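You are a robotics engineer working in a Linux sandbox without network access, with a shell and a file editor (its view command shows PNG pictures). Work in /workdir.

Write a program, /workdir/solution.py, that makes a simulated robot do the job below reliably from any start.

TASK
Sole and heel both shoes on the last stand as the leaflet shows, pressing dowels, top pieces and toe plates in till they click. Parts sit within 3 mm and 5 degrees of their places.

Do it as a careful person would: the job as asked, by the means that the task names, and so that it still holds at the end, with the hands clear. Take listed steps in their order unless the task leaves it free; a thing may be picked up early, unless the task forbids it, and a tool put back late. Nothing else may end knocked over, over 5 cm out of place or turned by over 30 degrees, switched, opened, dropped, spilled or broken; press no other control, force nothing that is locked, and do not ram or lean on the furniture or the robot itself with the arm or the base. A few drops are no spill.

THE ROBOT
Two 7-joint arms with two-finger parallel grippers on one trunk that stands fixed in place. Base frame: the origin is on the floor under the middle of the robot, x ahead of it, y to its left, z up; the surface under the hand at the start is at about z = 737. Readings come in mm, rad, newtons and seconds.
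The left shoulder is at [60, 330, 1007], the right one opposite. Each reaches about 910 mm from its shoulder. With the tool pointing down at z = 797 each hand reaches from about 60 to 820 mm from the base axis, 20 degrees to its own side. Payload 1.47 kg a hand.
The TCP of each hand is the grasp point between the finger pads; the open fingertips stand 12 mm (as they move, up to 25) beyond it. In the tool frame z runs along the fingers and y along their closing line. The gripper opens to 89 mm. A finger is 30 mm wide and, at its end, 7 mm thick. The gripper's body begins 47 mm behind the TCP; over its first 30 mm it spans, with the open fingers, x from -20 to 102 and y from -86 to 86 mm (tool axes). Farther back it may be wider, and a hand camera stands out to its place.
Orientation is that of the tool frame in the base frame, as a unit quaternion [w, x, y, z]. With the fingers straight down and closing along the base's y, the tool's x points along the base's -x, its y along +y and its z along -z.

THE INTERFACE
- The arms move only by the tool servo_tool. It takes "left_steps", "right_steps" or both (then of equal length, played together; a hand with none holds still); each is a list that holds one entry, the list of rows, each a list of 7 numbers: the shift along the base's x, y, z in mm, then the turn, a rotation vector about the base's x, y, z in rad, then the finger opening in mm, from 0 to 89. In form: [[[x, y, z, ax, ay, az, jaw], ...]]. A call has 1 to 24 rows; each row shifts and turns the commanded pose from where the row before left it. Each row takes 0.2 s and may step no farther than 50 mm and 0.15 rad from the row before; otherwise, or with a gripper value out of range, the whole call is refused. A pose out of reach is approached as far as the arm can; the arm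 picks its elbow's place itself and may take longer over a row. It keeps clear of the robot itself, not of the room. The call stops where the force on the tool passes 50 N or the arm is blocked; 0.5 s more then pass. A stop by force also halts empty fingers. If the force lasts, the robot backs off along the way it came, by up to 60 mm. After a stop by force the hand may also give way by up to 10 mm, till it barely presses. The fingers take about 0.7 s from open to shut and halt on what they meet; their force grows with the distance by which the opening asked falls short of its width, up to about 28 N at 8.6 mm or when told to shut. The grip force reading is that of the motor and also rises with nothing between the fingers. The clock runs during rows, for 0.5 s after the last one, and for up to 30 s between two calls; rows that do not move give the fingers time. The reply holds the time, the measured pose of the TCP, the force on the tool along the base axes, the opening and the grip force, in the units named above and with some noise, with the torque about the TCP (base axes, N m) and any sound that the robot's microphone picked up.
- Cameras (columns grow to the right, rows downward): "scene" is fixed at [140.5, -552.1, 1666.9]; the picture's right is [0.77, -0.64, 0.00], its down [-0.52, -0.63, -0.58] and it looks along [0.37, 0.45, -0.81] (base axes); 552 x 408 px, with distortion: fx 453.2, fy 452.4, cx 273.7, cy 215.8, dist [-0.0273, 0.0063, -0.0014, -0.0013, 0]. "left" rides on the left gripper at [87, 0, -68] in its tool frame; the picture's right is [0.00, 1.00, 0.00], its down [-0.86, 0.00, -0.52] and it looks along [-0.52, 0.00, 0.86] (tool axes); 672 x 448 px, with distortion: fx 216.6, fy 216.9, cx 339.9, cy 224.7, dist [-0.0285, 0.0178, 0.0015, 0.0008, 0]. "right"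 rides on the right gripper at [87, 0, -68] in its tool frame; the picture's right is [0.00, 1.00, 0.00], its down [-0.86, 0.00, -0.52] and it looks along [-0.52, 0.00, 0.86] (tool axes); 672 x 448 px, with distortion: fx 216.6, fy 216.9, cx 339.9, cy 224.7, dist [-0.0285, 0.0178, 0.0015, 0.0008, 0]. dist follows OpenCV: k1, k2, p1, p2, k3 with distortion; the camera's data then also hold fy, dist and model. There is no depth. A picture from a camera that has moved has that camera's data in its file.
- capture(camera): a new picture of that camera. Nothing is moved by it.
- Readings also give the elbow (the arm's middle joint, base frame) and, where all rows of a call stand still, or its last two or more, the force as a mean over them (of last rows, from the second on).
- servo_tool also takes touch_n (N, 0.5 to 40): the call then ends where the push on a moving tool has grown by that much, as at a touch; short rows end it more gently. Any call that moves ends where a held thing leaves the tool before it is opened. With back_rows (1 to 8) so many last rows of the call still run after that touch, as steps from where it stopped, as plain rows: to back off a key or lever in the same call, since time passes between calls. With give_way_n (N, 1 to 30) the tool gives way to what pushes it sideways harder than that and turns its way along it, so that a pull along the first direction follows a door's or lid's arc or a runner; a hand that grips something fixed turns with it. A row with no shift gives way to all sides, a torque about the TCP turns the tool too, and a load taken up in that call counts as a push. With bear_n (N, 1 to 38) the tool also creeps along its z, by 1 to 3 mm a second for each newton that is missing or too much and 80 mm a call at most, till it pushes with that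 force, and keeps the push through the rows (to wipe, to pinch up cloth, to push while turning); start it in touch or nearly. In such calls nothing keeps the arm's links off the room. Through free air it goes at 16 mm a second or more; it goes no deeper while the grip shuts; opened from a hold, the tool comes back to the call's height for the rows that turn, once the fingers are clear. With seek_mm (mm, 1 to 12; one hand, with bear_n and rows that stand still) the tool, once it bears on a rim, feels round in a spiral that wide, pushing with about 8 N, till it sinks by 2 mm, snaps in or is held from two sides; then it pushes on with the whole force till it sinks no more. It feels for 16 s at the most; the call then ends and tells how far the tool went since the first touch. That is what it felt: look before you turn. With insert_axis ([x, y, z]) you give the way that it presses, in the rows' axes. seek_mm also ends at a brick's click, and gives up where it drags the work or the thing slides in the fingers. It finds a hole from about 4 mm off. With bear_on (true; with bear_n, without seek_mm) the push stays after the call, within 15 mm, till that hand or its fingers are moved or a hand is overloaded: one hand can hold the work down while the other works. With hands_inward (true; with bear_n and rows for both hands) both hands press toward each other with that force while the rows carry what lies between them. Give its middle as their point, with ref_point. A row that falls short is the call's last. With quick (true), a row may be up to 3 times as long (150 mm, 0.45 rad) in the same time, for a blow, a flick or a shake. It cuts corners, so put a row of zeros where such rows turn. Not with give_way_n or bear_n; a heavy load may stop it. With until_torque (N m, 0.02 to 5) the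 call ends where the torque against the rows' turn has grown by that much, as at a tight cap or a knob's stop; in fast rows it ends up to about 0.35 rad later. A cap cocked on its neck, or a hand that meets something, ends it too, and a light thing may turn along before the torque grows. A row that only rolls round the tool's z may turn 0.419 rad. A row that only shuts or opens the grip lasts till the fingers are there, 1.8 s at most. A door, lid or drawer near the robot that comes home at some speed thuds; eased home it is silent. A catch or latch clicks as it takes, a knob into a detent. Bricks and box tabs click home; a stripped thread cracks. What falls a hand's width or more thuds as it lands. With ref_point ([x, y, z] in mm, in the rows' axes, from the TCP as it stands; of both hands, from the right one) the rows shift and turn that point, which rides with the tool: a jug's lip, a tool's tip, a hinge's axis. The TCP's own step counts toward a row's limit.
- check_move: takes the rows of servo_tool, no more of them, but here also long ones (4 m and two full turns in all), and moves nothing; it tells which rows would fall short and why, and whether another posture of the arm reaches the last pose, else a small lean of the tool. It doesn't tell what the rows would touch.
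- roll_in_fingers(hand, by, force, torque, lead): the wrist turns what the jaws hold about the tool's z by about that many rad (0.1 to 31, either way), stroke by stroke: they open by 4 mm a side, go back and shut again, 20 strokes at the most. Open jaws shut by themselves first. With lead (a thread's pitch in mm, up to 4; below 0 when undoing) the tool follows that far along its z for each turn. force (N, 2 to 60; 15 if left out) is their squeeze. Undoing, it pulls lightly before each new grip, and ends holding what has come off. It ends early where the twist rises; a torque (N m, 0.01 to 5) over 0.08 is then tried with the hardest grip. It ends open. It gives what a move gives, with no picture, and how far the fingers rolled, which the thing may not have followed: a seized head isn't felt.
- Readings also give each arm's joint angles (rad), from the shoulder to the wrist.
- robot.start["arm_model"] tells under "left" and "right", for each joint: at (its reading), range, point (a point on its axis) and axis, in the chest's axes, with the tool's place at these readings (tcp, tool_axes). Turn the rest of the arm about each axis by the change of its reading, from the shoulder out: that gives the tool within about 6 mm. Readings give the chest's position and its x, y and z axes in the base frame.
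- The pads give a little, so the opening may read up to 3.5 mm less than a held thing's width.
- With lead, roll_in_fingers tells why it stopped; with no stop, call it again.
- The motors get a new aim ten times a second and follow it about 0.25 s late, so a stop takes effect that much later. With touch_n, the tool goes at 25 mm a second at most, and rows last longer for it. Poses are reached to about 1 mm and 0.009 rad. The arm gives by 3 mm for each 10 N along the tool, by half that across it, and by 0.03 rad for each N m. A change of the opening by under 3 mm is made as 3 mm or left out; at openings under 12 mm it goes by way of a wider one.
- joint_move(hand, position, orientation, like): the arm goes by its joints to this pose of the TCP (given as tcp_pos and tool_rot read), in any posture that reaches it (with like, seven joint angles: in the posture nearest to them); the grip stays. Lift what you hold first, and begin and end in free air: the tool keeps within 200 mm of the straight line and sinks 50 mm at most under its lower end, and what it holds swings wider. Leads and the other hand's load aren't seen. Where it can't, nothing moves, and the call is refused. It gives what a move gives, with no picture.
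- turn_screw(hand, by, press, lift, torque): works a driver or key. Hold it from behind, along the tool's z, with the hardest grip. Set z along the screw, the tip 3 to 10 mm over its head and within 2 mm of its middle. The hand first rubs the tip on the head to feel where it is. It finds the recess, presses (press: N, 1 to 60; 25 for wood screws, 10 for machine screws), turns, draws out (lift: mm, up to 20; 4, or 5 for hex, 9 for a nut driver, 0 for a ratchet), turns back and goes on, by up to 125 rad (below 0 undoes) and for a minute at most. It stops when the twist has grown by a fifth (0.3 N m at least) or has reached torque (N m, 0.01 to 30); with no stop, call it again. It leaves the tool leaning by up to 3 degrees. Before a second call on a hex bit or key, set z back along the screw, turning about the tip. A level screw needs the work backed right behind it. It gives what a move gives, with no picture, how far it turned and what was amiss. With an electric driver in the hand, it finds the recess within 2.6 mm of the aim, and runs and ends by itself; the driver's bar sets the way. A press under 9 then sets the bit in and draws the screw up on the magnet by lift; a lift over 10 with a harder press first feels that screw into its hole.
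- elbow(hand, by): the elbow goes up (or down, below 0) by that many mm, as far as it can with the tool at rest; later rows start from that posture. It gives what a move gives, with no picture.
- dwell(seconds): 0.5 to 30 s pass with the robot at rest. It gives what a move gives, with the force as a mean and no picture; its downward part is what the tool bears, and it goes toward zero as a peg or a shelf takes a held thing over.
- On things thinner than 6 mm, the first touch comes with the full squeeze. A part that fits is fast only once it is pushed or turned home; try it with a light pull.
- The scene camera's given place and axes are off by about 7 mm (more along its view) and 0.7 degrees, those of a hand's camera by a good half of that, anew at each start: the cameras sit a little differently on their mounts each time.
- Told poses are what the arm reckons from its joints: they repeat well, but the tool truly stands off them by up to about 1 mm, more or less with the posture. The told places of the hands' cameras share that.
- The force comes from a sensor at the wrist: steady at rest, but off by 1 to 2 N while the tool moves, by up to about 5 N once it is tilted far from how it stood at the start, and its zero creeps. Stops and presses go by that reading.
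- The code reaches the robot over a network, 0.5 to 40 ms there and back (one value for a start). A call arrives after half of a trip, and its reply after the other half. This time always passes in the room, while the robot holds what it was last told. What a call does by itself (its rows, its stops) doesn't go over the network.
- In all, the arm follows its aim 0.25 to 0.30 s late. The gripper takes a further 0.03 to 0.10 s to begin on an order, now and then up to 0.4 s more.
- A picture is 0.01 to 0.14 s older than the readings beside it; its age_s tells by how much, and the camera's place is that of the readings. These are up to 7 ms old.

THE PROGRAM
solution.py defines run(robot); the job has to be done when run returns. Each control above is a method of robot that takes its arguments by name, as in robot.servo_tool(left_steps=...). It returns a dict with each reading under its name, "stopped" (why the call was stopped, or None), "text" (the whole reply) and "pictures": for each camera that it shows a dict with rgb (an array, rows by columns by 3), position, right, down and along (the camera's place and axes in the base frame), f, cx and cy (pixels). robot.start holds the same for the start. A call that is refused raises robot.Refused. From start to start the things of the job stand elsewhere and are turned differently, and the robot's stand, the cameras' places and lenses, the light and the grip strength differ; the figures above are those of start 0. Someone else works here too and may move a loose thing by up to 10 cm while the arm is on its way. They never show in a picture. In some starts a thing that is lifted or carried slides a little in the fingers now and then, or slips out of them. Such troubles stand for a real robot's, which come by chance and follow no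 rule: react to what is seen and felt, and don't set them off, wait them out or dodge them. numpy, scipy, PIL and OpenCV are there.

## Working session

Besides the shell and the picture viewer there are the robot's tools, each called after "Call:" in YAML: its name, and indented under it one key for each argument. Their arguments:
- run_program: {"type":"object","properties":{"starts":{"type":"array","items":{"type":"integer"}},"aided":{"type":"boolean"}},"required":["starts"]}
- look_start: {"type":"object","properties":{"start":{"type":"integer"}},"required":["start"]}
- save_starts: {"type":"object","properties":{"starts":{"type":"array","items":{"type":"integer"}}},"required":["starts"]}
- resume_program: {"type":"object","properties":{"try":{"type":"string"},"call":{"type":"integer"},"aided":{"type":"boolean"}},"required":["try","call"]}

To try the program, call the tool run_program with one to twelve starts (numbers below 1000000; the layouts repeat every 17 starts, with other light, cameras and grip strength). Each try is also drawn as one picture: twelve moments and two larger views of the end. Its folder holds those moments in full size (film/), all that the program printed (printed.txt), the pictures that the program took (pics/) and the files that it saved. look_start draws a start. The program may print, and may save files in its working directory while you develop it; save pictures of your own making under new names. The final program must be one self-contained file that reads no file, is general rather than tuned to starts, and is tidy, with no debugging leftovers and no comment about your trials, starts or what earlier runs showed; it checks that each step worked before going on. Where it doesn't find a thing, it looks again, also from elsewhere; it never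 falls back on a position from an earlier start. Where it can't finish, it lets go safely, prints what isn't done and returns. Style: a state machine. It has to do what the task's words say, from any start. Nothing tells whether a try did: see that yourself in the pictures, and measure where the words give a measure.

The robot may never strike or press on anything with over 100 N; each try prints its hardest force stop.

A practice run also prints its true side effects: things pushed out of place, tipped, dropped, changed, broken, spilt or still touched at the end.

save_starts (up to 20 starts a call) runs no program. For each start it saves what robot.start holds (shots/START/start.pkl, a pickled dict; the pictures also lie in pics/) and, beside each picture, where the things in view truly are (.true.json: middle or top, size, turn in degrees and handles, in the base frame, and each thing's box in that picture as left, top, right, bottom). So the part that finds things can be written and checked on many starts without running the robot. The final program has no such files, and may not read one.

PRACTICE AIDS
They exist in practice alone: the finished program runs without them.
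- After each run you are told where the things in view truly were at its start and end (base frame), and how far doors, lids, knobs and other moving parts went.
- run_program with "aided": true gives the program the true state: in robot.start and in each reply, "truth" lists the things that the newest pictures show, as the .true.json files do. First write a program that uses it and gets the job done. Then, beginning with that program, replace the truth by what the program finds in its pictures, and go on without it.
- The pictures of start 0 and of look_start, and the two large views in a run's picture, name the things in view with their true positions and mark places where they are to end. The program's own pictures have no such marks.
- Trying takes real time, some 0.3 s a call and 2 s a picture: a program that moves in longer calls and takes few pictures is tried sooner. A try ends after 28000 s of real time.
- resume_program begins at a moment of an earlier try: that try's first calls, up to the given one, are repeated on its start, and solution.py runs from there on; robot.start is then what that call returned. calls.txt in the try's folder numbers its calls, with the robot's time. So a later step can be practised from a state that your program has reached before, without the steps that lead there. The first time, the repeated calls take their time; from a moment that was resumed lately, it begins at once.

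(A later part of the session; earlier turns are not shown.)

```bash
cd /workdir && head -c 29000 src/f_job.py
```

```text
# ---------------------------------------------------------------- the job

# A step of the leaflet on one shoe: the part's place in the shoe's axes, how far it slides along
# its z to get there, and whether it has to click.
Step = namedtuple("Step", "side shape place entry clicks")

# Where to look for a missing part: a point in the stand's axes, and the camera's lean from there.
SEARCH_ROUND = [
    ((130, 90, -115), (0, 1.2)), ((130, -90, -115), (0, -1.2)), ((60, 450, -115), (0, 0)),
    ((60, -450, -115), (0, 0)), ((300, 130, -115), (0, 0)), ((260, -200, -115), (0, 0)),
    ((-40, 200, -115), (0, 0)), ((-40, -200, -115), (0, 0)), ((270, 420, -115), (0, 0)),
    ((220, -450, -115), (0, 0)), ((-40, 0, -115), (-0.4, 0)), ((210, 0, -115), (0.7, 0)),
    ((100, 0, 12), (0, 0)), ((130, 280, -110), (0, 0)), ((110, -280, -110), (0, 0))]
MOST_SETBACKS = 9                         # in any one step
PUSHES = (14, 26, 38, 42, 45, 48, 48)


def leaflet_steps():
    """Every step, on both shoes before the next; the shoes take turns to be first."""

    def stages(side):
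        toe = frame(TOE_HOLE[0], MIRROR[side] * TOE_HOLE[1], RISE + 9)
        return [[Step(side, SHANK, frame(87, 0, rise(87), pitch=-SLOPE), 3.5, False)],
                [Step(side, CORKS[side], frame(z=RISE), 4.0, False)],
                [Step(side, DOWEL, frame(x, 0, 7), 13.0, True) for x in DOWEL_HOLES],
                [Step(side, SOLES[side], frame(z=5), 27.0, False)],
                [Step(side, DARK_LIFT, frame(z=11), 22.0, False)],
                [Step(side, PALE_LIFT, frame(z=17), 16.0, False)],
                [Step(side, DARK_LIFT, frame(z=23), 10.0, False)],
                [Step(side, TOP_PIECE, frame(z=32), 4.5, True)],
                [Step(side, TOE_PLATE, toe, 12.0, True)]]

    steps = []
    for number, (right, left) in enumerate(zip(stages("right"), stages("left"))):
        steps += left + right if number % 2 else right + left
    return steps


class Job:
    """The state machine: each state is a method that returns the next state."""

    def __init__(self, robot):
        self.link = Link(robot)
        self.arms = {side: Arm(self.link, side) for side in ("left", "right")}
        self.steps = leaflet_steps()
        self.bench = self.arm = self.hold = None
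        self.errand = None                # what is to be done with the part once it is gripped
        self.held = None                  # the pose of the part in the tool's axes
        self.place = None                 # where it is to be inserted, in the shoe's axes
        self.target = None                # the same in the base frame, as last seen
        self.failures = []                # the hold of each setback in this step
        self.visited = []                 # the eye points from which its part has been looked for
        self.unsurveyed = []              # the sides of the bench that have to be looked over
        self.presses = 0

    def run(self, state):
        while state:
            try:
                state = state()
            except Setback as setback:
                print("Setback:", setback)
                state = self.recover

    # -- helpers

    @property
    def step(self):
        return self.steps[0]

    @property
    def part(self):
        return self.hold.part

    @property
    def shoe(self):
        return shoe_on(self.arm.stand, self.step.side)

    @property
    def normal(self):
        return (self.shoe @ self.step.place)[:3, 2]

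    @property
    def entry(self):
        """The pose down to which the part is brought in the fingers."""
        return self.shoe @ self.step.place @ frame(z=min(self.step.entry, 7) - 1)

    @property
    def soled(self):
        return any(part.shape is SOLES[self.step.side] for part in self.bench.fitted)

    def loose(self, shape):
        return [part for part in self.bench.loose if part.shape is shape]

    def missing(self):
        """The shapes of which fewer are known than needed."""
        needed = [step.shape for step in self.steps]
        return [shape for shape in dict.fromkeys(needed) if len(self.loose(shape)) < needed.count(shape)]

    def holding(self):
        return self.held is not None and abs(self.arm.opening - self.hold.grip.width + 1) < 4.5

    def times_failed(self, hold):
        return sum((other.arm, other.grip, other.manner[:2]) == (hold.arm, hold.grip, hold.manner[:2])
                   for other in self.failures if other)

    def travel(self, goal, arm=None, step=32.0):
        arm = arm or self.arm
        carrying = arm is self.arm and self.held is not None
        load = apply(self.held, self.part.shape.cloud[::3]) if carrying else None
        obstacles = self.bench.obstacles(self.part if carrying else None)
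        for _ in range(3):
            arm.aim = arm.tool
            stopped = arm.move(route(arm, goal, obstacles, load), step, rest=1)
            push = arm.reading("contact_force")
            if norm(push) > 8:
                arm.move([shifted(arm.tool, 15 * unit(push))])
                raise Setback("the hand has met something")
            if stopped and "fell short" not in stopped:
                raise Setback(stopped)
            if arm.miss(goal) < 8:
                return
        rest = self.rest_pose(arm)
        arm.move([arm.within_reach(shifted(arm.tool, max(rest[2, 3] - arm.tool[2, 3], 0) * UP))], touch_n=6)
        if clearance(arm, arm.tool, arm.jaw, obstacles, load) > 70:
            arm.unwind(rest)
        raise Setback("the arm does not get there")

    def rest_pose(self, arm):
        return frame(*arm.shoulder[:2] + [310, 0], self.bench.level + 290) @ DOWN

    def park(self, arm):
        self.travel(self.rest_pose(arm), arm)
        arm.raise_elbow()

    def use(self, arm):
        if self.arm not in (None, arm):
            self.park(self.arm)
        self.arm = arm

    def look(self):
        return self.arm.look(self.bench.fixtures())

    def scan(self, point, distance, direction=UP):
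        """Two views of a point from either side of a direction, or none where the arm can't."""
        arm = self.arm
        aside = unit(np.cross(UP, point - arm.shoulder + 1e4 * direction))
        tools = [viewpoint(arm, point, point + distance * unit(direction + way * aside),
                           self.bench.obstacles()) for way in (-0.25, 0.25)]
        if any(tool is None for tool in tools):
            return []
        arm.jaw, views = WIDE_OPEN, []
        for tool in sorted(tools, key=lambda t: norm(t[:3, 3] - arm.tool[:3, 3])):
            self.travel(tool)
            views.append(self.look())
        return views

    def next_lookout(self):
        """The point and the eye of the next look for the step's part: leads first, then a round."""
        bench, shape = self.bench, self.step.shape
        known = [part for part in bench.loose + bench.fitted if part.shape is shape]
        leads = ((lead.point, lead.point + lead.distance * open_side(lead.point, bench.fixtures()))
                 for lead in bench.leads if lead.shape is shape
                 and all(norm(lead.point - part.centre) > 25 for part in known))
        rounds = (apply(bench.stand, [point, point + distance * unit(np.r_[lean, 1.0])])
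                  for distance in (230, 300) for point, lean in SEARCH_ROUND)
        for point, eye in itertools.chain(leads, rounds):
            if all(norm(eye - other) > 45 for other in self.visited):
                return point, eye
        return None

    def errands(self, part):
        """What may be done with a part, the shortest detour first: its cost, its kind and the ways."""
        shape, entry = part.shape, self.entry
        scene = self.arms.values(), part, self.bench.obstacles(part)
        ball = self.shoe @ frame(160, 0, RISE + 5 * self.soled)
        yield 0, "insert", ways_to_hold(*scene, [entry])
        if shape is TOE_PLATE:
            yield 120, "set down", ways_to_hold(*scene, stopovers(shape, ball @ frame(z=8), (49, 62, 75)))
            yield 200, "insert", ways_to_hold(*scene, [entry @ frame(yaw=yaw) for yaw in range(45, 360, 45)])
            yield 300, "set down", ways_to_hold(*scene, stopovers(shape, ball, (180,)))
        elif shape is not DOWEL:
            if not shape.bent:
                yield 150, "set down", ways_to_hold(*scene, stopovers(shape, ball, (0,)))
            yield 200, "slide", ways_to_slide(*scene, entry)

    def seen_shoe(self, view, pose):
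        """The shoe's pose as a view shows it, in which the part is at the given pose."""
        side, soled = self.step.side, self.soled
        view.hide([apply(pose, self.part.shape.cloud)])
        mark, offset = (SOLES[side], frame(z=5)) if soled else (SHOES[side], frame())
        seen = fit(mark, [view], self.shoe @ offset, [1, 1, 0.6, 0.2, 0.2, 1 if soled else 0.3], 3)
        return seen.pose @ inverse(offset) if seen.quality > 0.75 and seen.seen > 0.2 else self.shoe

    def lose_part(self):
        """Forget where the part is, and look for it first where it may have fallen."""
        bench, part = self.bench, self.part
        if self.held is not None:
            part.pose, self.held = self.arm.tool @ self.held, None
        high, low = np.r_[part.centre[:2], bench.stand[2, 3] + 15], np.r_[part.centre[:2], bench.level + 12]
        leads = [Lead(part.shape, low, 200), Lead(part.shape, low, 290)]
        if part.centre[2] > high[2] - 30 and bench.fixtures().distance(high[None]) < 60:
            leads.insert(0, Lead(part.shape, high, 170))
        bench.loose.remove(part)
        bench.leads, self.visited = leads + bench.leads, []

    def let_go(self):
        self.part.pose, self.held = self.arm.tool @ self.held, None
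        self.arm.let_go(self.hold.opening)
        self.arm.draw_back(self.hold.grip.bite + 16)

    def lay_down(self, pose):
        """Bring the part over a pose, lower it till it touches, and let it go."""
        arm, goal = self.arm, pose @ inverse(self.held)
        self.travel(arm.within_reach(shifted(goal, 30 * UP)))
        arm.settle(shifted(goal, 20 * UP), touch_n=4)
        arm.move([shifted(goal, -8 * UP)], step=1.5, touch_n=4)
        self.let_go()

    # -- states

    def find_stand(self):
        """Find the shoes in the hand cameras' pictures; where they don't show, look from elsewhere."""
        sightings = []
        for arm in self.arms.values():
            if self.failures:
                shift = [220 + 25 * len(self.failures), 130 * MIRROR[arm.side], 80]
                arm.move(arm.sweep(arm.tool, shifted(DOWN, arm.shoulder + shift)), rest=1)
            view = arm.look()
            plane = frame(550, 0, arm.shoulder[2] - 140)
            sightings += [fit(STAND, [view], guess, [20, 20, 15, 0.7, 0.7, 8], 14)
                          for guess in sheet_guesses(STAND, view, plane, 330, np.arange(0, 360, 6), 2)]
        best = max(sightings, key=lambda s: s.quality, default=None)
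        if best is None or best.quality < 0.65:
            raise Setback("the shoes are not in sight")
        self.bench = Bench(frame(*best.pose[:3, 3], yaw_of(best.pose)))
        self.arm = self.arms["right"]
        return self.calibrate

    def calibrate(self):
        """Look at the shoes from four sides and touch one, to learn how the camera truly sits."""
        arm = next(arm for arm in self.arms.values() if arm.stand is None)
        self.use(arm)
        stand, sightings = self.bench.stand, []
        bearing = np.degrees(np.arctan2(*(stand[:3, 3] - arm.shoulder)[1::-1]))
        arm.jaw = WIDE_OPEN
        for x, y, twist, pitch in ((20, 80, 100, 0), (160, 60, 0, -25), (90, 0, -100, -20), (20, -10, 0, 0)):
            point = apply(shoe_on(stand, arm.side), (x, MIRROR[arm.side] * y, 0))
            tool = frame(yaw=bearing + MIRROR[arm.side] * twist, pitch=pitch) @ DOWN
            self.travel(arm.within_reach(shifted(tool, point - apply(tool, (10, 0, 125)))))
            view = arm.look()
            seen = fit(STAND, [view], stand, [15, 15, 15, 1, 1, 3], 16)
            seen = fit(STAND, [view], seen.pose, [15, 15, 15, 1, 1, 3], 5)
            if seen.quality > 0.7:
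                sightings.append((view, find_edges(view, STAND, seen.pose, 2)))
        if len(sightings) < 3:
            raise Setback("the shoes are not seen well enough")
        arm.fix, stand = calibrate(sightings, arm.fix, stand, None)
        self.bench.stand = stand
        arm.jaw = 0.0
        touch = frame(*apply(shoe_on(stand, arm.side), (15, 0, tip_reach(0))), bearing) @ DOWN
        self.travel(shifted(touch, 9 * UP))
        touched = arm.move([shifted(touch, -8 * UP)], step=1.2, touch_n=3)
        felt = arm.tool[2, 3] - tip_reach(0)
        arm.draw_back(40)
        if not touched:
            raise Setback("the shoe is not felt where it is seen")
        arm.fix, arm.stand = calibrate(sightings, arm.fix, stand, felt)
        self.bench.stand = arm.stand
        self.unsurveyed.append(arm.side)
        return self.find

    def survey(self):
        """Find the leaflet, the mat and the parts on one side of the bench."""
        side, bench = self.unsurveyed.pop(), self.bench
        self.use(self.arms[side])
        point = apply(bench.stand, (120, -MIRROR[side] * 290, RAIL_HEIGHT - SHOE_HEIGHT))
        views = self.scan(point, 310)
        if views:
            bench.note_leaflet(views)
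            bench.note_parts({shape for shape, _ in mat_places(side)} - {DOWEL}, views, point, 330)
            bench.note_mat(side)
            bench.note_parts([DOWEL, TOE_PLATE], views, point, 330)
        return self.find

    def find(self):
        if self.unsurveyed:
            return self.survey
        if any(arm.stand is None for arm in self.arms.values()):
            return self.calibrate
        if self.step.shape in self.missing() and self.next_lookout():
            return self.search
        return self.plan if self.loose(self.step.shape) else self.give_up

    def search(self):
        point, eye = self.next_lookout()
        self.visited.append(eye)
        self.use(min(self.arms.values(), key=lambda arm: norm(eye - arm.shoulder)))
        views = self.scan(point, norm(eye - point), unit(eye - point))
        if views:
            self.bench.note_parts(self.missing(), views, point, 200)
        return self.find

    def plan(self):
        """Choose a part, where to bring it and how to hold it."""
        shape, bench = self.step.shape, self.bench
        parts = self.loose(shape)
        parts = [part for part in parts if part.centre[2] > bench.level + 80] or parts
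        best, self.hold = np.inf, None
        for part in parts:
            for detour, errand, holds in self.errands(part):
                for hold in holds if detour < best else []:
                    cost = detour + hold.cost + 40 * self.times_failed(hold)
                    if cost < best:
                        best, self.hold, self.errand = cost, hold, errand
        if self.hold is None:
            for part in parts:
                bench.loose.remove(part)
                bench.leads.insert(0, Lead(shape, part.centre, 170))
            self.visited = []
            raise Setback(f"there is no way to take the {shape.name}")
        self.part.pose = self.hold.pick
        self.place = self.step.place @ inverse(self.entry) @ self.hold.put
        self.use(self.hold.arm)
        return self.approach

    def approach(self):
        """Look at the part from beside its grip and from just over it."""
        arm, hold, part = self.arm, self.hold, self.part
        arm.jaw = hold.opening
        lookouts = [arm.within_reach(part.pose @ hold.tool @ frame(*shift)) for shift in (
            (-45, 55, -55), (-45, -55, -55), (0, 55, -70), (0, -55, -70), (-60, 0, -90), (0, 0, -70))]
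        self.travel(max(lookouts, key=lambda tool: (
            arm.strain(tool) < np.inf, min(10, clearance(arm, tool, arm.jaw, self.bench.obstacles())))))
        arm.raise_elbow()
        views = [self.look()]
        seen = fit(part.shape, views, part.pose, [5, 5, 2, 1, 1, 8], 5)
        if seen.quality > 0.6:
            self.travel(arm.within_reach(seen.pose @ hold.tool @ frame(z=-hold.grip.bite - 14)), step=14)
            views.append(self.look())
            seen = fit_resting(part.shape, views, seen.pose, 3)
        if seen.quality <= 0.6 or angle_between(seen.pose[:3, 2], part.pose[:3, 2]) > 30:
            self.lose_part()
            raise Setback(f"the {part.shape.name} is not where it was")
        part.pose = seen.pose
        self.hold = hold._replace(pick=seen.pose)
        return self.slide if self.errand == "slide" else self.grasp

    def grasp(self):
        arm, hold = self.arm, self.hold
        arm.settle(hold.pick @ hold.tool, touch_n=5)
        self.held = inverse(arm.tool) @ hold.pick
        self.held[1, 3] = inverse(hold.tool)[1, 3]
        arm.grip(hold.grip.width)
        if self.holding():
            arm.move([shifted(arm.tool, 30 * UP)], step=8)
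        if not self.holding():
            raise Setback("the grip has missed")
        return self.carry

    def slide(self):
        """Push the part along the bench with shut fingers; its mat may be dragged along."""
        arm, hold, part, bench = self.arm, self.hold, self.part, self.bench
        way = (part.shape.centre(hold.put) - part.centre) * [1, 1, 0]
        arm.grip(0)
        if arm.move([hold.pick @ hold.tool], step=2, touch_n=3):
            arm.draw_back(1)
        arm.move([shifted(arm.aim, way)], step=3, touch_n=10)
        arm.draw_back(20)
        part.pose = shifted(part.pose, way)
        bench.loose = [other for other in bench.loose if other is part or norm(other.centre - part.centre) > 330]
        self.unsurveyed.append(arm.side)
        return self.start_afresh

    def carry(self):
        if self.errand != "insert":
            return self.set_down
        over = shifted(self.shoe @ self.place, (self.step.entry + 16) * self.normal)
        self.travel(self.arm.within_reach(over @ inverse(self.held)))
        return self.align

    def set_down(self):
        self.lay_down(self.hold.put)
        return self.start_afresh

    def start_afresh(self):
        self.lose_part()
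        self.hold = None
        return self.recover

    def align(self):
        """See how the part sits in the fingers and where its place is, in one picture."""
        arm, shape = self.arm, self.part.shape
        view = self.look()
        if not self.holding():
            raise Setback(f"the {shape.name} has left the fingers")
        if shape is not DOWEL:
            pose, axes = arm.tool @ self.held, arm.tool[:3, :3]
            firm = fit(shape, [view], pose, [0.15, 0.05, 0.15, 0.2, 0.2, 0.6], 1.5, axes)
            slid = fit(shape, [view], pose, [4, 0.3, 1.5, 1, 6, 3], 7, axes)
            seen = firm if firm.quality > slid.quality - 0.12 else slid
            if seen is slid: print("slid", shape.centre(slid.pose) - shape.centre(pose), turn_vector(slid.pose @ inverse(pose)))  # DEBUG
            if seen.quality < 0.5:
                raise Setback(f"the {shape.name} sits badly in the fingers")
            self.held = inverse(arm.tool) @ seen.pose
        self.target = self.seen_shoe(view, arm.tool @ self.held) @ self.place
        return self.insert

    def insert(self):
        """Lower the part into its place; feel round for the hole where it stays on the rim."""
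        arm, step, normal = self.arm, self.step, self.normal
        goal = self.target @ inverse(self.held)
        enough = 0.6 * step.entry if step.clicks else 3.0

        def short():
            return (arm.tool - goal)[:3, 3] @ normal

        self.link.clicks = self.presses = 0
        arm.settle(shifted(goal, (step.entry + 2.5) * normal), touch_n=6)
        arm.move([shifted(goal, (step.entry - 5) * normal)], step=1, touch_n=4)
        pegged = step.entry > 4
        for _ in range(2):
            if pegged and short() > enough:
                arm.move([shifted(goal, -3 * normal)], step=2, touch_n=8)
        if pegged and short() > enough and self.holding():
            print("seek", round(short(), 1))  # DEBUG
            arm.move([], rest=3, bear_n=10, seek_mm=5, insert_axis=(-normal).tolist())
            arm.bear(1)
        print("short", self.part.shape.name, round(short(), 1))  # DEBUG
        if not self.holding() or short() > (0.75 * step.entry if pegged else step.entry + 4):
            arm.draw_back(step.entry + 10)
            raise Setback(f"the {step.shape.name} does not go in")
        if step.shape is TOP_PIECE:
            arm.push_till_click(PUSHES[:3])
            print("held push", self.link.clicks, arm.load, round(short(), 1))  # DEBUG
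        return self.release

    def release(self):
        self.let_go()
        return self.press if self.part.shape is DOWEL else self.inspect

    def inspect(self):
        """See where the part has come to lie; one that lies far off is taken up again."""
        part, shape = self.part, self.part.shape
        if shape is TOE_PLATE:
            views = self.scan(part.centre, 150) or [self.look()]
            seen = max((fit(shape, views, self.target @ frame(z=1, yaw=yaw), [2, 2, 2, 0.3, 0.3, 10], 4)
                        for yaw in (0, -15, 15)), key=lambda s: s.quality)
        else:
            views = [self.look()]
            seen = fit(shape, views, self.target, [3, 3, 2, 0.3, 0.3, 4], 5)
        self.target = shape.twin_near(self.seen_shoe(views[-1], seen.pose) @ self.step.place, seen.pose)
        print("seen", round(seen.quality, 2), shape.centre(seen.pose) - shape.centre(self.target), turn_vector(seen.pose @ inverse(self.target)))  # DEBUG
        if seen.quality < 0.5 and not self.link.clicks:
            self.lose_part()
            raise Setback(f"the {shape.name} is not in its place")
        part.pose = seen.pose
        askew = abs(yaw_of(inverse(self.target) @ seen.pose))
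        if shape is TOE_PLATE and askew > 2.0 + 0.3 * len(self.failures):
            self.hold = None
            raise Setback(f"the {shape.name} sits askew")
        return self.press

    def press(self):
        """Press the part home with the fingertips, and feel how high it stands."""
        arm, part, hold, clicks = self.arm, self.part, self.hold, self.step.clicks
        spread = 0.0 if clicks else max(hold.grip.width - 18, 0)
        home = self.target @ tool_on(part.shape, hold.grip._replace(width=spread, bite=0.1), hold.manner)

        def height():
            return (arm.tool - home)[:3, 3] @ self.normal

        if height() < 8:
            arm.draw_back(14 - height())
        arm.jaw = spread
        if arm.miss(home) > 35:
            self.travel(arm.within_reach(shifted(home, 18 * UP)))
        arm.move([shifted(home, 14 * UP)], rest=4)
        arm.aim = blend(arm.aim, arm.tool, 0.8)
        arm.move([shifted(home, -6 * UP)], step=2, touch_n=4)
        print("before", round(height(), 1))  # DEBUG
        if clicks and height() > -2:
            arm.push_till_click(PUSHES)
            if arm.load: print("pressed", self.link.clicks, arm.load, round(height(), 1))  # DEBUG
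        elif height() > 1.2:
            dragged = self.target @ inverse(part.pose) @ arm.tool
            dragged = shifted(dragged, (arm.tool - dragged)[2, 3] * UP)
            spiral = [shifted(dragged, apply(frame(yaw=yaw), (1.5 + yaw / 340, 0, 0))) for yaw in range(0, 720, 45)]
            arm.load = 3 + 4 * self.presses
            arm.move([dragged, *spiral, dragged], step=3, bear_n=arm.load, insert_axis=[0, 0, -1])
            print("rubbed", round(height(), 1))  # DEBUG
        felt = height()
        arm.draw_back(14)
        if (self.link.clicks and felt < 2.2) if clicks else felt < 1.2:
            return self.next_step
        self.presses += 1
        if felt < -2:
            self.lose_part()
        if felt < -2 or self.presses > 2:
            raise Setback(f"the {part.shape.name} does not go home")
        arm.jaw = hold.opening
        arm.move([arm.within_reach(shifted(home, 22 * UP))], rest=3)
        return self.press if part.shape is DOWEL else self.inspect

    def next_step(self):
        self.part.pose = self.shoe @ self.step.place
        self.bench.loose.remove(self.part)
        self.bench.fitted.append(self.part)
        self.steps.pop(0)
        self.hold, self.failures, self.visited = None, [], []
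        return self.find if self.steps else self.finish

    def recover(self):
        """Go on from where a setback has left things."""
        self.failures.append(self.hold)
        if len(self.failures) > MOST_SETBACKS:
            return self.give_up
        if self.holding():
            if self.times_failed(self.hold) % 2 == 0:
                self.hold, self.errand = self.hold._replace(put=self.hold.pick), "set down"
            return self.carry
        if self.held is not None:
            self.let_go()
            self.lose_part()
        self.hold = None
        return self.find if self.bench else self.find_stand

    def give_up(self):
        print("Not done:", ", ".join(f"{step.shape.name} ({step.side} shoe)" for step in self.steps))
        if self.holding():
            with contextlib.suppress(Setback):
                self.lay_down(self.hold.pick)
        if self.holding():
            with contextlib.suppress(Setback):
                self.arm.aim = self.arm.tool
                self.arm.move([shifted(self.arm.tool, -200 * UP)], step=4, touch_n=4)
                self.let_go()
        return self.finish

    def finish(self):
        with contextlib.suppress(Setback):
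            if self.arm:
                self.park(self.arm)
        return None


def run(robot):
    job = Job(robot)
    job.run(job.find_stand)
```

```bash
cd /workdir && cat src/c_vision.py
```

```text
# ---------------------------------------------------------------- seeing

Sighting = namedtuple("Sighting", "pose quality seen")


def tone_of(rgb):
    log = np.log(np.maximum(rgb, 0) + 6.0)
    red, green, blue = log[..., 0], log[..., 1], log[..., 2]
    return np.stack([red - blue, 2 * green - red - blue, (red + green + blue) / 3], -1)


def bench_tone(rgb):
    """The tone of the grey-green bench and walls, which fill most of a wide view."""
    tone = tone_of(cv2.blur(rgb, (3, 3))[:380:3, ::3].astype(np.float32)).reshape(-1, 3)
    level = np.median(tone[:, 2])
    grey = (abs(tone[:, 0]) < 0.3) & (tone[:, 1] > 0) & (abs(tone[:, 2] - level) < 0.6)
    return np.median(tone[grey] if grey.any() else tone, 0)


def likeness(tone, colour):
    off = (tone - np.float32(colour.middle)) / np.float32(colour.spread)
    like = 1 / (1 + (off * off).sum(-1) ** 2)
    return np.max([like] + [likeness(tone, sheen) for sheen in colour.sheens], 0)


def sample(image, uv, method=cv2.INTER_LINEAR):
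    uv = np.clip(uv, -50, 2000).astype(np.float32)
    if uv.ndim == 2:
        return cv2.remap(image, uv[None], None, method)[0]
    return cv2.remap(image, uv, None, method)


def tip_reach(opening):
    """How far the fingertips stand beyond the TCP; the fingers swing on 55 mm links."""
    return np.sqrt(55.0 ** 2 - (opening / 2 - 8.94) ** 2) - 29.7


def finger_blocks(opening):
    """Point sets, in the tool's axes, whose hulls cover the gripper in its own camera."""
    half, tip = opening / 2, tip_reach(opening)
    blocks = [grid((-38, 38), (-55, 55), (-78, -90))]
    for side in (-1, 1):
        pad = np.r_[grid((-15, 15), (half, half + 7.5), (tip,)),
                    grid((-15, 15), (half, half + 11), (tip - 18, tip - 40))]
        links = np.r_[grid((-17, 17), (half + 2, half + 16), (tip - 39,)),
                      grid((-17, 17), (half + 40,), (tip - 58,)),
                      grid((-17, 17), (10, 60), (-80,))]
        blocks += [pad * [1, side, 1], links * [1, side, 1]]
    return blocks


class View:
    """A picture from a hand camera; fix is the camera's true pose in its told one."""

    def __init__(self, picture, fix, grey, tool, opening, obstacles=None):
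        self.rgb = np.ascontiguousarray(picture["rgb"], np.float32)
        self.tone = tone_of(cv2.GaussianBlur(self.rgb, (0, 0), 0.7)) - grey
        axes = np.column_stack([picture[k] for k in ("right", "down", "along")])
        self.told = pose_of(Rotation.from_matrix(axes).as_matrix(), picture["position"])
        self.pose = self.told @ fix
        self.focal = np.array([picture["f"], picture.get("fy", picture["f"])])
        self.middle = np.array([picture["cx"], picture["cy"]])
        self.lens = np.array(picture.get("dist", np.zeros(5)), float)
        self.tool, self.obstacles = tool, obstacles
        self.clear = np.ones(self.rgb.shape[:2], np.float32)
        self.hide([apply(tool, block) for block in finger_blocks(opening)])

    def project(self, points):
        local = (points - self.pose[:3, 3]) @ self.pose[:3, :3]
        depth = np.maximum(local[..., 2], 1.0)
        x, y = local[..., 0] / depth, local[..., 1] / depth
        r = np.minimum(x * x + y * y, 5.0)
        k1, k2, p1, p2, k3 = self.lens
        gain = 1 + r * (k1 + r * (k2 + r * k3)) + 2 * np.clip(p1 * y + p2 * x, -0.02, 0.02)
        return np.stack([x * gain + p2 * r, y * gain + p1 * r], -1) * self.focal + self.middle

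    def ray(self, uv):
        plain = (np.array(uv, float) - self.middle) / self.focal
        plain = cv2.undistortPoints(plain.reshape(1, 1, 2), np.eye(3), self.lens).ravel()
        return unit(self.pose[:3, :3] @ np.r_[plain, 1])

    def shows(self, points):
        """Which of the points are in the picture and hidden by nothing."""
        shown = sample(self.clear, self.project(points)) > 0.9
        return shown & (self.obstacles.free_share(self.pose[:3, 3], points) == 1) if self.obstacles else shown

    def scale(self, point):
        """Pixels to the mm at a point."""
        return self.focal[0] / max((point - self.pose[:3, 3]) @ self.pose[:3, 2], 40.0)

    def hide(self, blocks):
        """Mark as unseen whatever lies behind the hulls of these point sets."""
        for points in blocks:
            points = points[(points - self.pose[:3, 3]) @ self.pose[:3, 2] > 8]
            if len(points) > 2:
                hull = cv2.convexHull(self.project(points).round().astype(np.int32))
                cv2.fillConvexPoly(self.clear, hull, 0)
                cv2.polylines(self.clear, [hull], True, 0, 2)
        return self


def find_edges(view, shape, pose, reach):
    """Look along the contour's normals, reach pixels each way, for the edge of the shape.

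    Gives the contour's points, where they were found, their normals, their weights (nought where
    no edge shows) and which of them are in sight.  Where a wall shows, the edge may be its foot.
    """
    points, normal, wall = shape.contour(view, pose)
    at = view.project(apply(pose, points))
    steps = np.arange(-reach - 2, reach + wall.max() + 2.01, 0.5)
    lines = at[:, None] + steps[:, None] * normal[:, None]
    aside = normal[:, None, ::-1] * [0.8, -0.8]
    rgb = sum(sample(view.rgb, lines + k * aside, cv2.INTER_CUBIC) for k in (-1, 0, 1)) / 3
    inner = view.project(apply(pose, shape.inner))
    tones = sample(view.tone, inner)
    own = (likeness(tones, shape.colour) > 0.3) & (sample(view.clear, inner) > 0.9)
    colour = shape.colour
    if isinstance(shape, Sheet) and own.sum() > 8:
        colour = Colour(np.median(tones[own], 0), np.array(colour.spread) * [1, 1, 0.8])
    like = likeness(sample(view.tone, lines), colour)
    slope = norm(rgb[:, 4:] - rgb[:, :-4])
    before, peak, after = slope[:, 1:-3], slope[:, 2:-2], slope[:, 3:-1]
    score = like[:, :-8] * (1 - shape.colour.rarity * like[:, 8:]) * peak / (peak + 20)
    score *= (peak >= before) & (peak >= after) & (peak > 7)
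    steps = steps[4:-4]
    off = np.minimum(abs(steps), abs(steps - wall[:, None])) / reach
    score *= off <= 1
    best = np.arange(len(at)), np.argmax(score * np.exp(-0.7 * off ** 2), 1)
    bend = np.maximum(2 * peak[best] - before[best] - after[best], 1e-3)
    offset = steps[best[1]] + np.clip(0.25 * (after[best] - before[best]) / bend, -0.3, 0.3)
    found = at + offset[:, None] * normal
    in_sight = view.shows(apply(pose, points)) & (sample(view.clear, at + 2 * normal) > 0.9)
    weight = np.clip((score[best] - 0.04) / 0.12, 0, 1) * (sample(view.clear, found) > 0.9)
    weight *= in_sight * np.where(wall > 0.5, 0.4, 1.0)
    down_wall = np.where(wall < 2, 0.5 * (wall > 0), offset > wall / 2)
    return points - np.outer(down_wall * shape.thick, UP), found, normal, weight, in_sight


def edge_slopes(view, points, normal):
    """How fast points move along their normals in the picture as they move in space."""
    at = view.project(points)
    moved = view.project(points + 0.1 * np.eye(3)[:, None])
    return at, 10 * ((moved - at) * normal).sum(2).T


def fit(shape, views, guess, slack, reach=3.0, axes=np.eye(3)):
    """Fit a shape's pose to the edges in the views, starting up to reach mm off.

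    slack tells how far the pose may be from the guess: three shifts and three turns, along the
    columns of axes.  The last view is taken as exact; the others may each be a little off.
    """
    size = 7 + 3 * (len(views) - 1)
    stiffness = 1 / np.r_[slack, 0.25, [0.4] * (size - 7)] ** 2
    state, pose, start = np.zeros(size), guess, shape.centre(guess)
    for share in (1.0, 0.7, 0.45, 0.25, 0.0, 0.0):
        rows, misses, weights, widths, sights = [], [], [], [], []
        for i, view in enumerate(reversed(views)):
            own = slice(4 + 3 * i, 7 + 3 * i)
            placed = shifted(pose, state[own]) if i else pose
            pixels = np.clip(np.round(share * reach * view.scale(start)), 2, 24)
            points, found, normal, weight, in_sight = find_edges(view, shape, placed, pixels)
            points = apply(placed, points)
            at, slopes = edge_slopes(view, points, normal)
            row = np.zeros((len(points), size))
            row[:, :3] = slopes @ axes
            row[:, 3:6] = np.radians(np.cross(points - shape.centre(placed), slopes)) @ axes
            row[:, 6] = 1
            if i:
                row[:, own] = slopes
            rows.append(row)
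            misses.append(((found - at) * normal).sum(1) - state[6])
            weights.append(weight)
            widths.append(np.full(len(points), 0.3 * pixels))
            sights.append(in_sight)
        rows, misses, weights, widths, sights = map(
            np.concatenate, (rows, misses, weights, widths, sights))
        step = np.zeros(size)
        for _ in range(4):
            trust = weights / (1 + ((misses - rows @ step) / widths) ** 2) / np.maximum(widths, 0.8) ** 2
            step = np.linalg.solve(rows.T @ (rows * trust[:, None]) + np.diag(stiffness),
                                   rows.T @ (trust * misses) - stiffness * state)
        state += step
        pose = shifted(turned(pose, axes @ step[3:6], shape.centre(pose)), axes @ step[:3])
    hits = np.minimum(weights / 0.3, 1) / (1 + ((misses - rows @ step) / 0.9) ** 4)
    return Sighting(pose, hits.sum() / (sights.sum() + 3), sights.mean())


def way_up(views, pose):
    """A toe plate's pose, turned over if its grey pin is seen on the other face."""

    def warmth(view, points):
        return sample(view.tone, view.project(apply(upright, points)))[:, 0]

    upright = pose if tilt_of(pose) < 90 else pose @ TOE_PLATE.overturn
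    pin, face = grid((-1.5, 0, 1.5), (-1.5, 0, 1.5), (2,)), grid((-4, 0, 4), (-10, 10), (0,))
    faces = [(view, np.median(warmth(view, face))) for view in views
             if angle_between(apply(inverse(upright), view.pose[:3, 3]), UP) < 60]
    pin_shows = [warmth(view, pin).min() < 0.65 * brass for view, brass in faces if brass > 0.7]
    if not pin_shows:
        return pose
    return upright @ TOE_PLATE.overturn if all(pin_shows) else upright


def fit_resting(shape, views, guess, reach):
    """Fit a loose part; it is taken to rest on something level unless the views say otherwise."""
    seen = fit(shape, views, guess, [6, 6, 6, 6, 6, 8], reach)
    tilt, hinge = tilt_of(seen.pose), unit(np.cross(UP, seen.pose[:3, 2]))
    rest = abs(min(shape.rests, key=lambda pitch: tilt_of(seen.pose @ frame(pitch=-pitch))))
    doubt = 0.1 if isinstance(shape, Solid) else 0.02
    if abs(rest - tilt) < 30:
        resting = fit(shape, views, turned(seen.pose, (rest - tilt) * hinge, shape.centre(seen.pose)),
                      [6, 6, 6, 0.15, 8 if rest % 180 else 0.15, 8], 2,
                      np.column_stack([hinge, np.cross(UP, hinge), UP]))
        if resting.quality > seen.quality - doubt:
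            seen = resting
    return seen._replace(pose=way_up(views, seen.pose)) if shape is TOE_PLATE else seen


def leaflet_guess(views, level):
    """The pose in which the leaflet, leaning back on the bench, best covers what is white."""
    spots = grid(np.arange(300, 1200, 20), np.arange(-700, 701, 20), (level + 5,))
    rim, normal = along_loop(LEAFLET.loops[0], 45, 0)
    fields = [cv2.blur((likeness(view.tone, LEAFLET.colour) - 0.3) * view.clear, (7, 7)) for view in views]
    choices = []
    for yaw in range(-70, 71, 5):
        pose, score = frame(yaw=yaw, pitch=LEAFLET_LEAN), 0
        for (view, field), way in itertools.product(zip(views, fields), (-1, 1)):
            points = apply(pose, np.c_[rim + way * 18 * normal, np.zeros(len(rim))])
            score = score - way * sample(field, view.project(spots[:, None] + points)).sum(1)
        choices.append((score.max(), shifted(pose, spots[score.argmax()])))
    return max(choices, key=lambda choice: choice[0])[1]


def sheet_guesses(shape, view, plane, radius, yaws, count):
    """The best places for a sheet's upper face in a plane, within radius of its origin."""
    cell = max(1.0, shape.radius / 40, radius / 130)
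    half = int(shape.radius / cell) + 5
    span = int(radius / cell) + half
    y, x = np.mgrid[-span:span + 1, -span:span + 1] * cell
    uv = view.project(apply(plane, np.dstack([x, y, 0 * x])))
    field = sample((likeness(view.tone, shape.colour) - 0.5) * view.clear, uv)
    scores = []
    for yaw in yaws:
        spin = turn_matrix([0, 0, yaw])[:2, :2]
        mask = np.zeros((2 * half + 1,) * 2, np.uint8)
        for loops, value in ((shape.loops, 1), (shape.holes, 0)):
            for loop in loops:
                corners = ((loop - shape.middle[:2]) @ spin.T / cell + half) * 16
                cv2.fillPoly(mask, [corners.round().astype(np.int32)], value, shift=4)
        ring = cv2.dilate(mask, np.ones((7, 7), np.uint8)) - mask
        band = mask - cv2.erode(mask, None, iterations=int(20 / cell))
        template = np.float32(band / band.sum() - ring / ring.sum())
        scores.append(cv2.matchTemplate(field, template, cv2.TM_CCORR))
    which, score = np.argmax(scores, 0), np.max(scores, 0)
    guesses = []
    while len(guesses) < count and score.max() > 0.12:
        row, column = np.unravel_index(np.argmax(score), score.shape)
        x, y = (np.array([column, row]) - span + half) * cell
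        middle = frame(*-shape.middle - shape.thick / 2 * UP)
        guesses.append(plane @ frame(x, y, 0, yaws[which[row, column]]) @ middle)
        cv2.circle(score, (int(column), int(row)), int((10 + shape.radius / 8) / cell), 0, -1)
    return guesses


def patches(shape, view):
    """Where the lines of sight through the patches of the shape's colour and size meet the bench."""
    mask = np.uint8((likeness(view.tone, shape.colour._replace(sheens=())) > 0.4) & (view.clear > 0))
    _, _, stats, middles = cv2.connectedComponentsWithStats(mask)
    eye, points = view.pose[:3, 3], []
    for area, middle in zip(stats[1:, cv2.CC_STAT_AREA], middles[1:]):
        if area >= 10:
            way = 800 * view.ray(middle)
            share = view.obstacles.free_share(eye, (eye + way)[None])[0]
            if 0.05 < share < 1 and 35 < area / view.scale(eye + share * way) ** 2 < 1500:
                points.append(eye + share * way)
    return points


def solid_spots(shape, views):
    """Where a solid may be: where its patches meet in the two views, or just over the bench."""
    eyes = np.array([view.pose[:3, 3] for view in views])
    points = [patches(shape, view) for view in views]
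    spots = []
    for pair in itertools.product(*points):
        rays = unit(np.array(pair) - eyes)
        lengths = np.linalg.lstsq(rays.T * [1, -1], eyes[1] - eyes[0], rcond=None)[0]
        ends = eyes + lengths[:, None] * rays
        if norm(ends[0] - ends[1]) < 6 and 0 < (ends - pair)[:, 2].max() < 50:
            spots.append(ends.mean(0))
    for eye, hits in zip(eyes, points):
        for point, height in itertools.product(hits, (6, 14)):
            spot = point + (eye - point) * height / max(eye[2] - point[2], 50)
            if all(norm(spot - other) > 4 for other in spots):
                spots.append(spot)
    return spots


def cover(shape, views, pose):
    """How well a solid at this pose covers a patch of its colour, and no more."""
    score = 0.0
    for view in views:
        points, normal, _ = shape.contour(view, pose)
        at = view.project(apply(pose, points))
        inside, outside = likeness(sample(view.tone, np.stack([at - 1.5 * normal, at + 2 * normal])),
                                   shape.colour)
        shown = view.shows(apply(pose, points))
        score += ((inside - outside) * shown).sum() / (shown.sum() + 3)
    return score / len(views)


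def solid_guesses(shape, views, spot):
    """The likeliest poses of a solid round a spot, one for each way in which it can rest."""
    choices = [[frame(*spot - sunk * UP) for sunk in (0, 5, 10)] if shape is DOWEL and not pitch else
               [frame(*spot, yaw, pitch) @ frame(*-shape.middle) for yaw in range(0, 360, 15)]
               for pitch in shape.rests if pitch < 180]
    best = [max(poses, key=lambda pose: cover(shape, views, pose)) for poses in choices]
    return [pose for pose in best if cover(shape, views, pose) > 0.15]


def calibrate(edges, fix, stand, touch):
    """The camera's fix and the stand's pose that agree best with all the views of the stand.

    edges are the views, each with the stand's edges as found in it; touch is the heel seat's
    height as felt, or None.
    """

    def unpack(x):
        return fix @ pose_of(turn_matrix(x[3:6]), x[:3]), stand @ frame(*x[6:10])

    def misses(x):
        new_fix, new_stand = unpack(x)
        parts = []
        for (view, (points, found, normal, weight, _)), error in zip(edges, x[10:].reshape(-1, 6)):
            view.pose = view.told @ new_fix @ pose_of(turn_matrix(error[3:]), error[:3])
            parts.append(((view.project(apply(new_stand, points)) - found) * normal).sum(1) * weight)
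        beliefs = np.r_[new_fix[:3, 3] / 7, turn_vector(new_fix) / 0.5,
                        (x[10:].reshape(-1, 6) / [0.3, 0.3, 0.3, 0.1, 0.1, 0.1]).ravel(),
                        0.0 if touch is None else (new_stand[2, 3] - touch) / 0.15]
        return np.concatenate(parts), beliefs

    x = np.zeros(10 + 6 * len(edges))
    for _ in range(5):
        seen, beliefs = misses(x)
        now = np.r_[seen, beliefs]
        slopes = np.stack([np.concatenate(misses(x + 0.01 * e)) - now for e in np.eye(len(x))], 1) * 100
        width = max(0.5, 2 * np.median(abs(seen[seen != 0])))
        trust = np.r_[2 / (1 + (seen / width) ** 2), np.ones(len(beliefs))]
        x -= np.linalg.solve(slopes.T @ (slopes * trust[:, None]), slopes.T @ (trust * now))
    return unpack(x)
```

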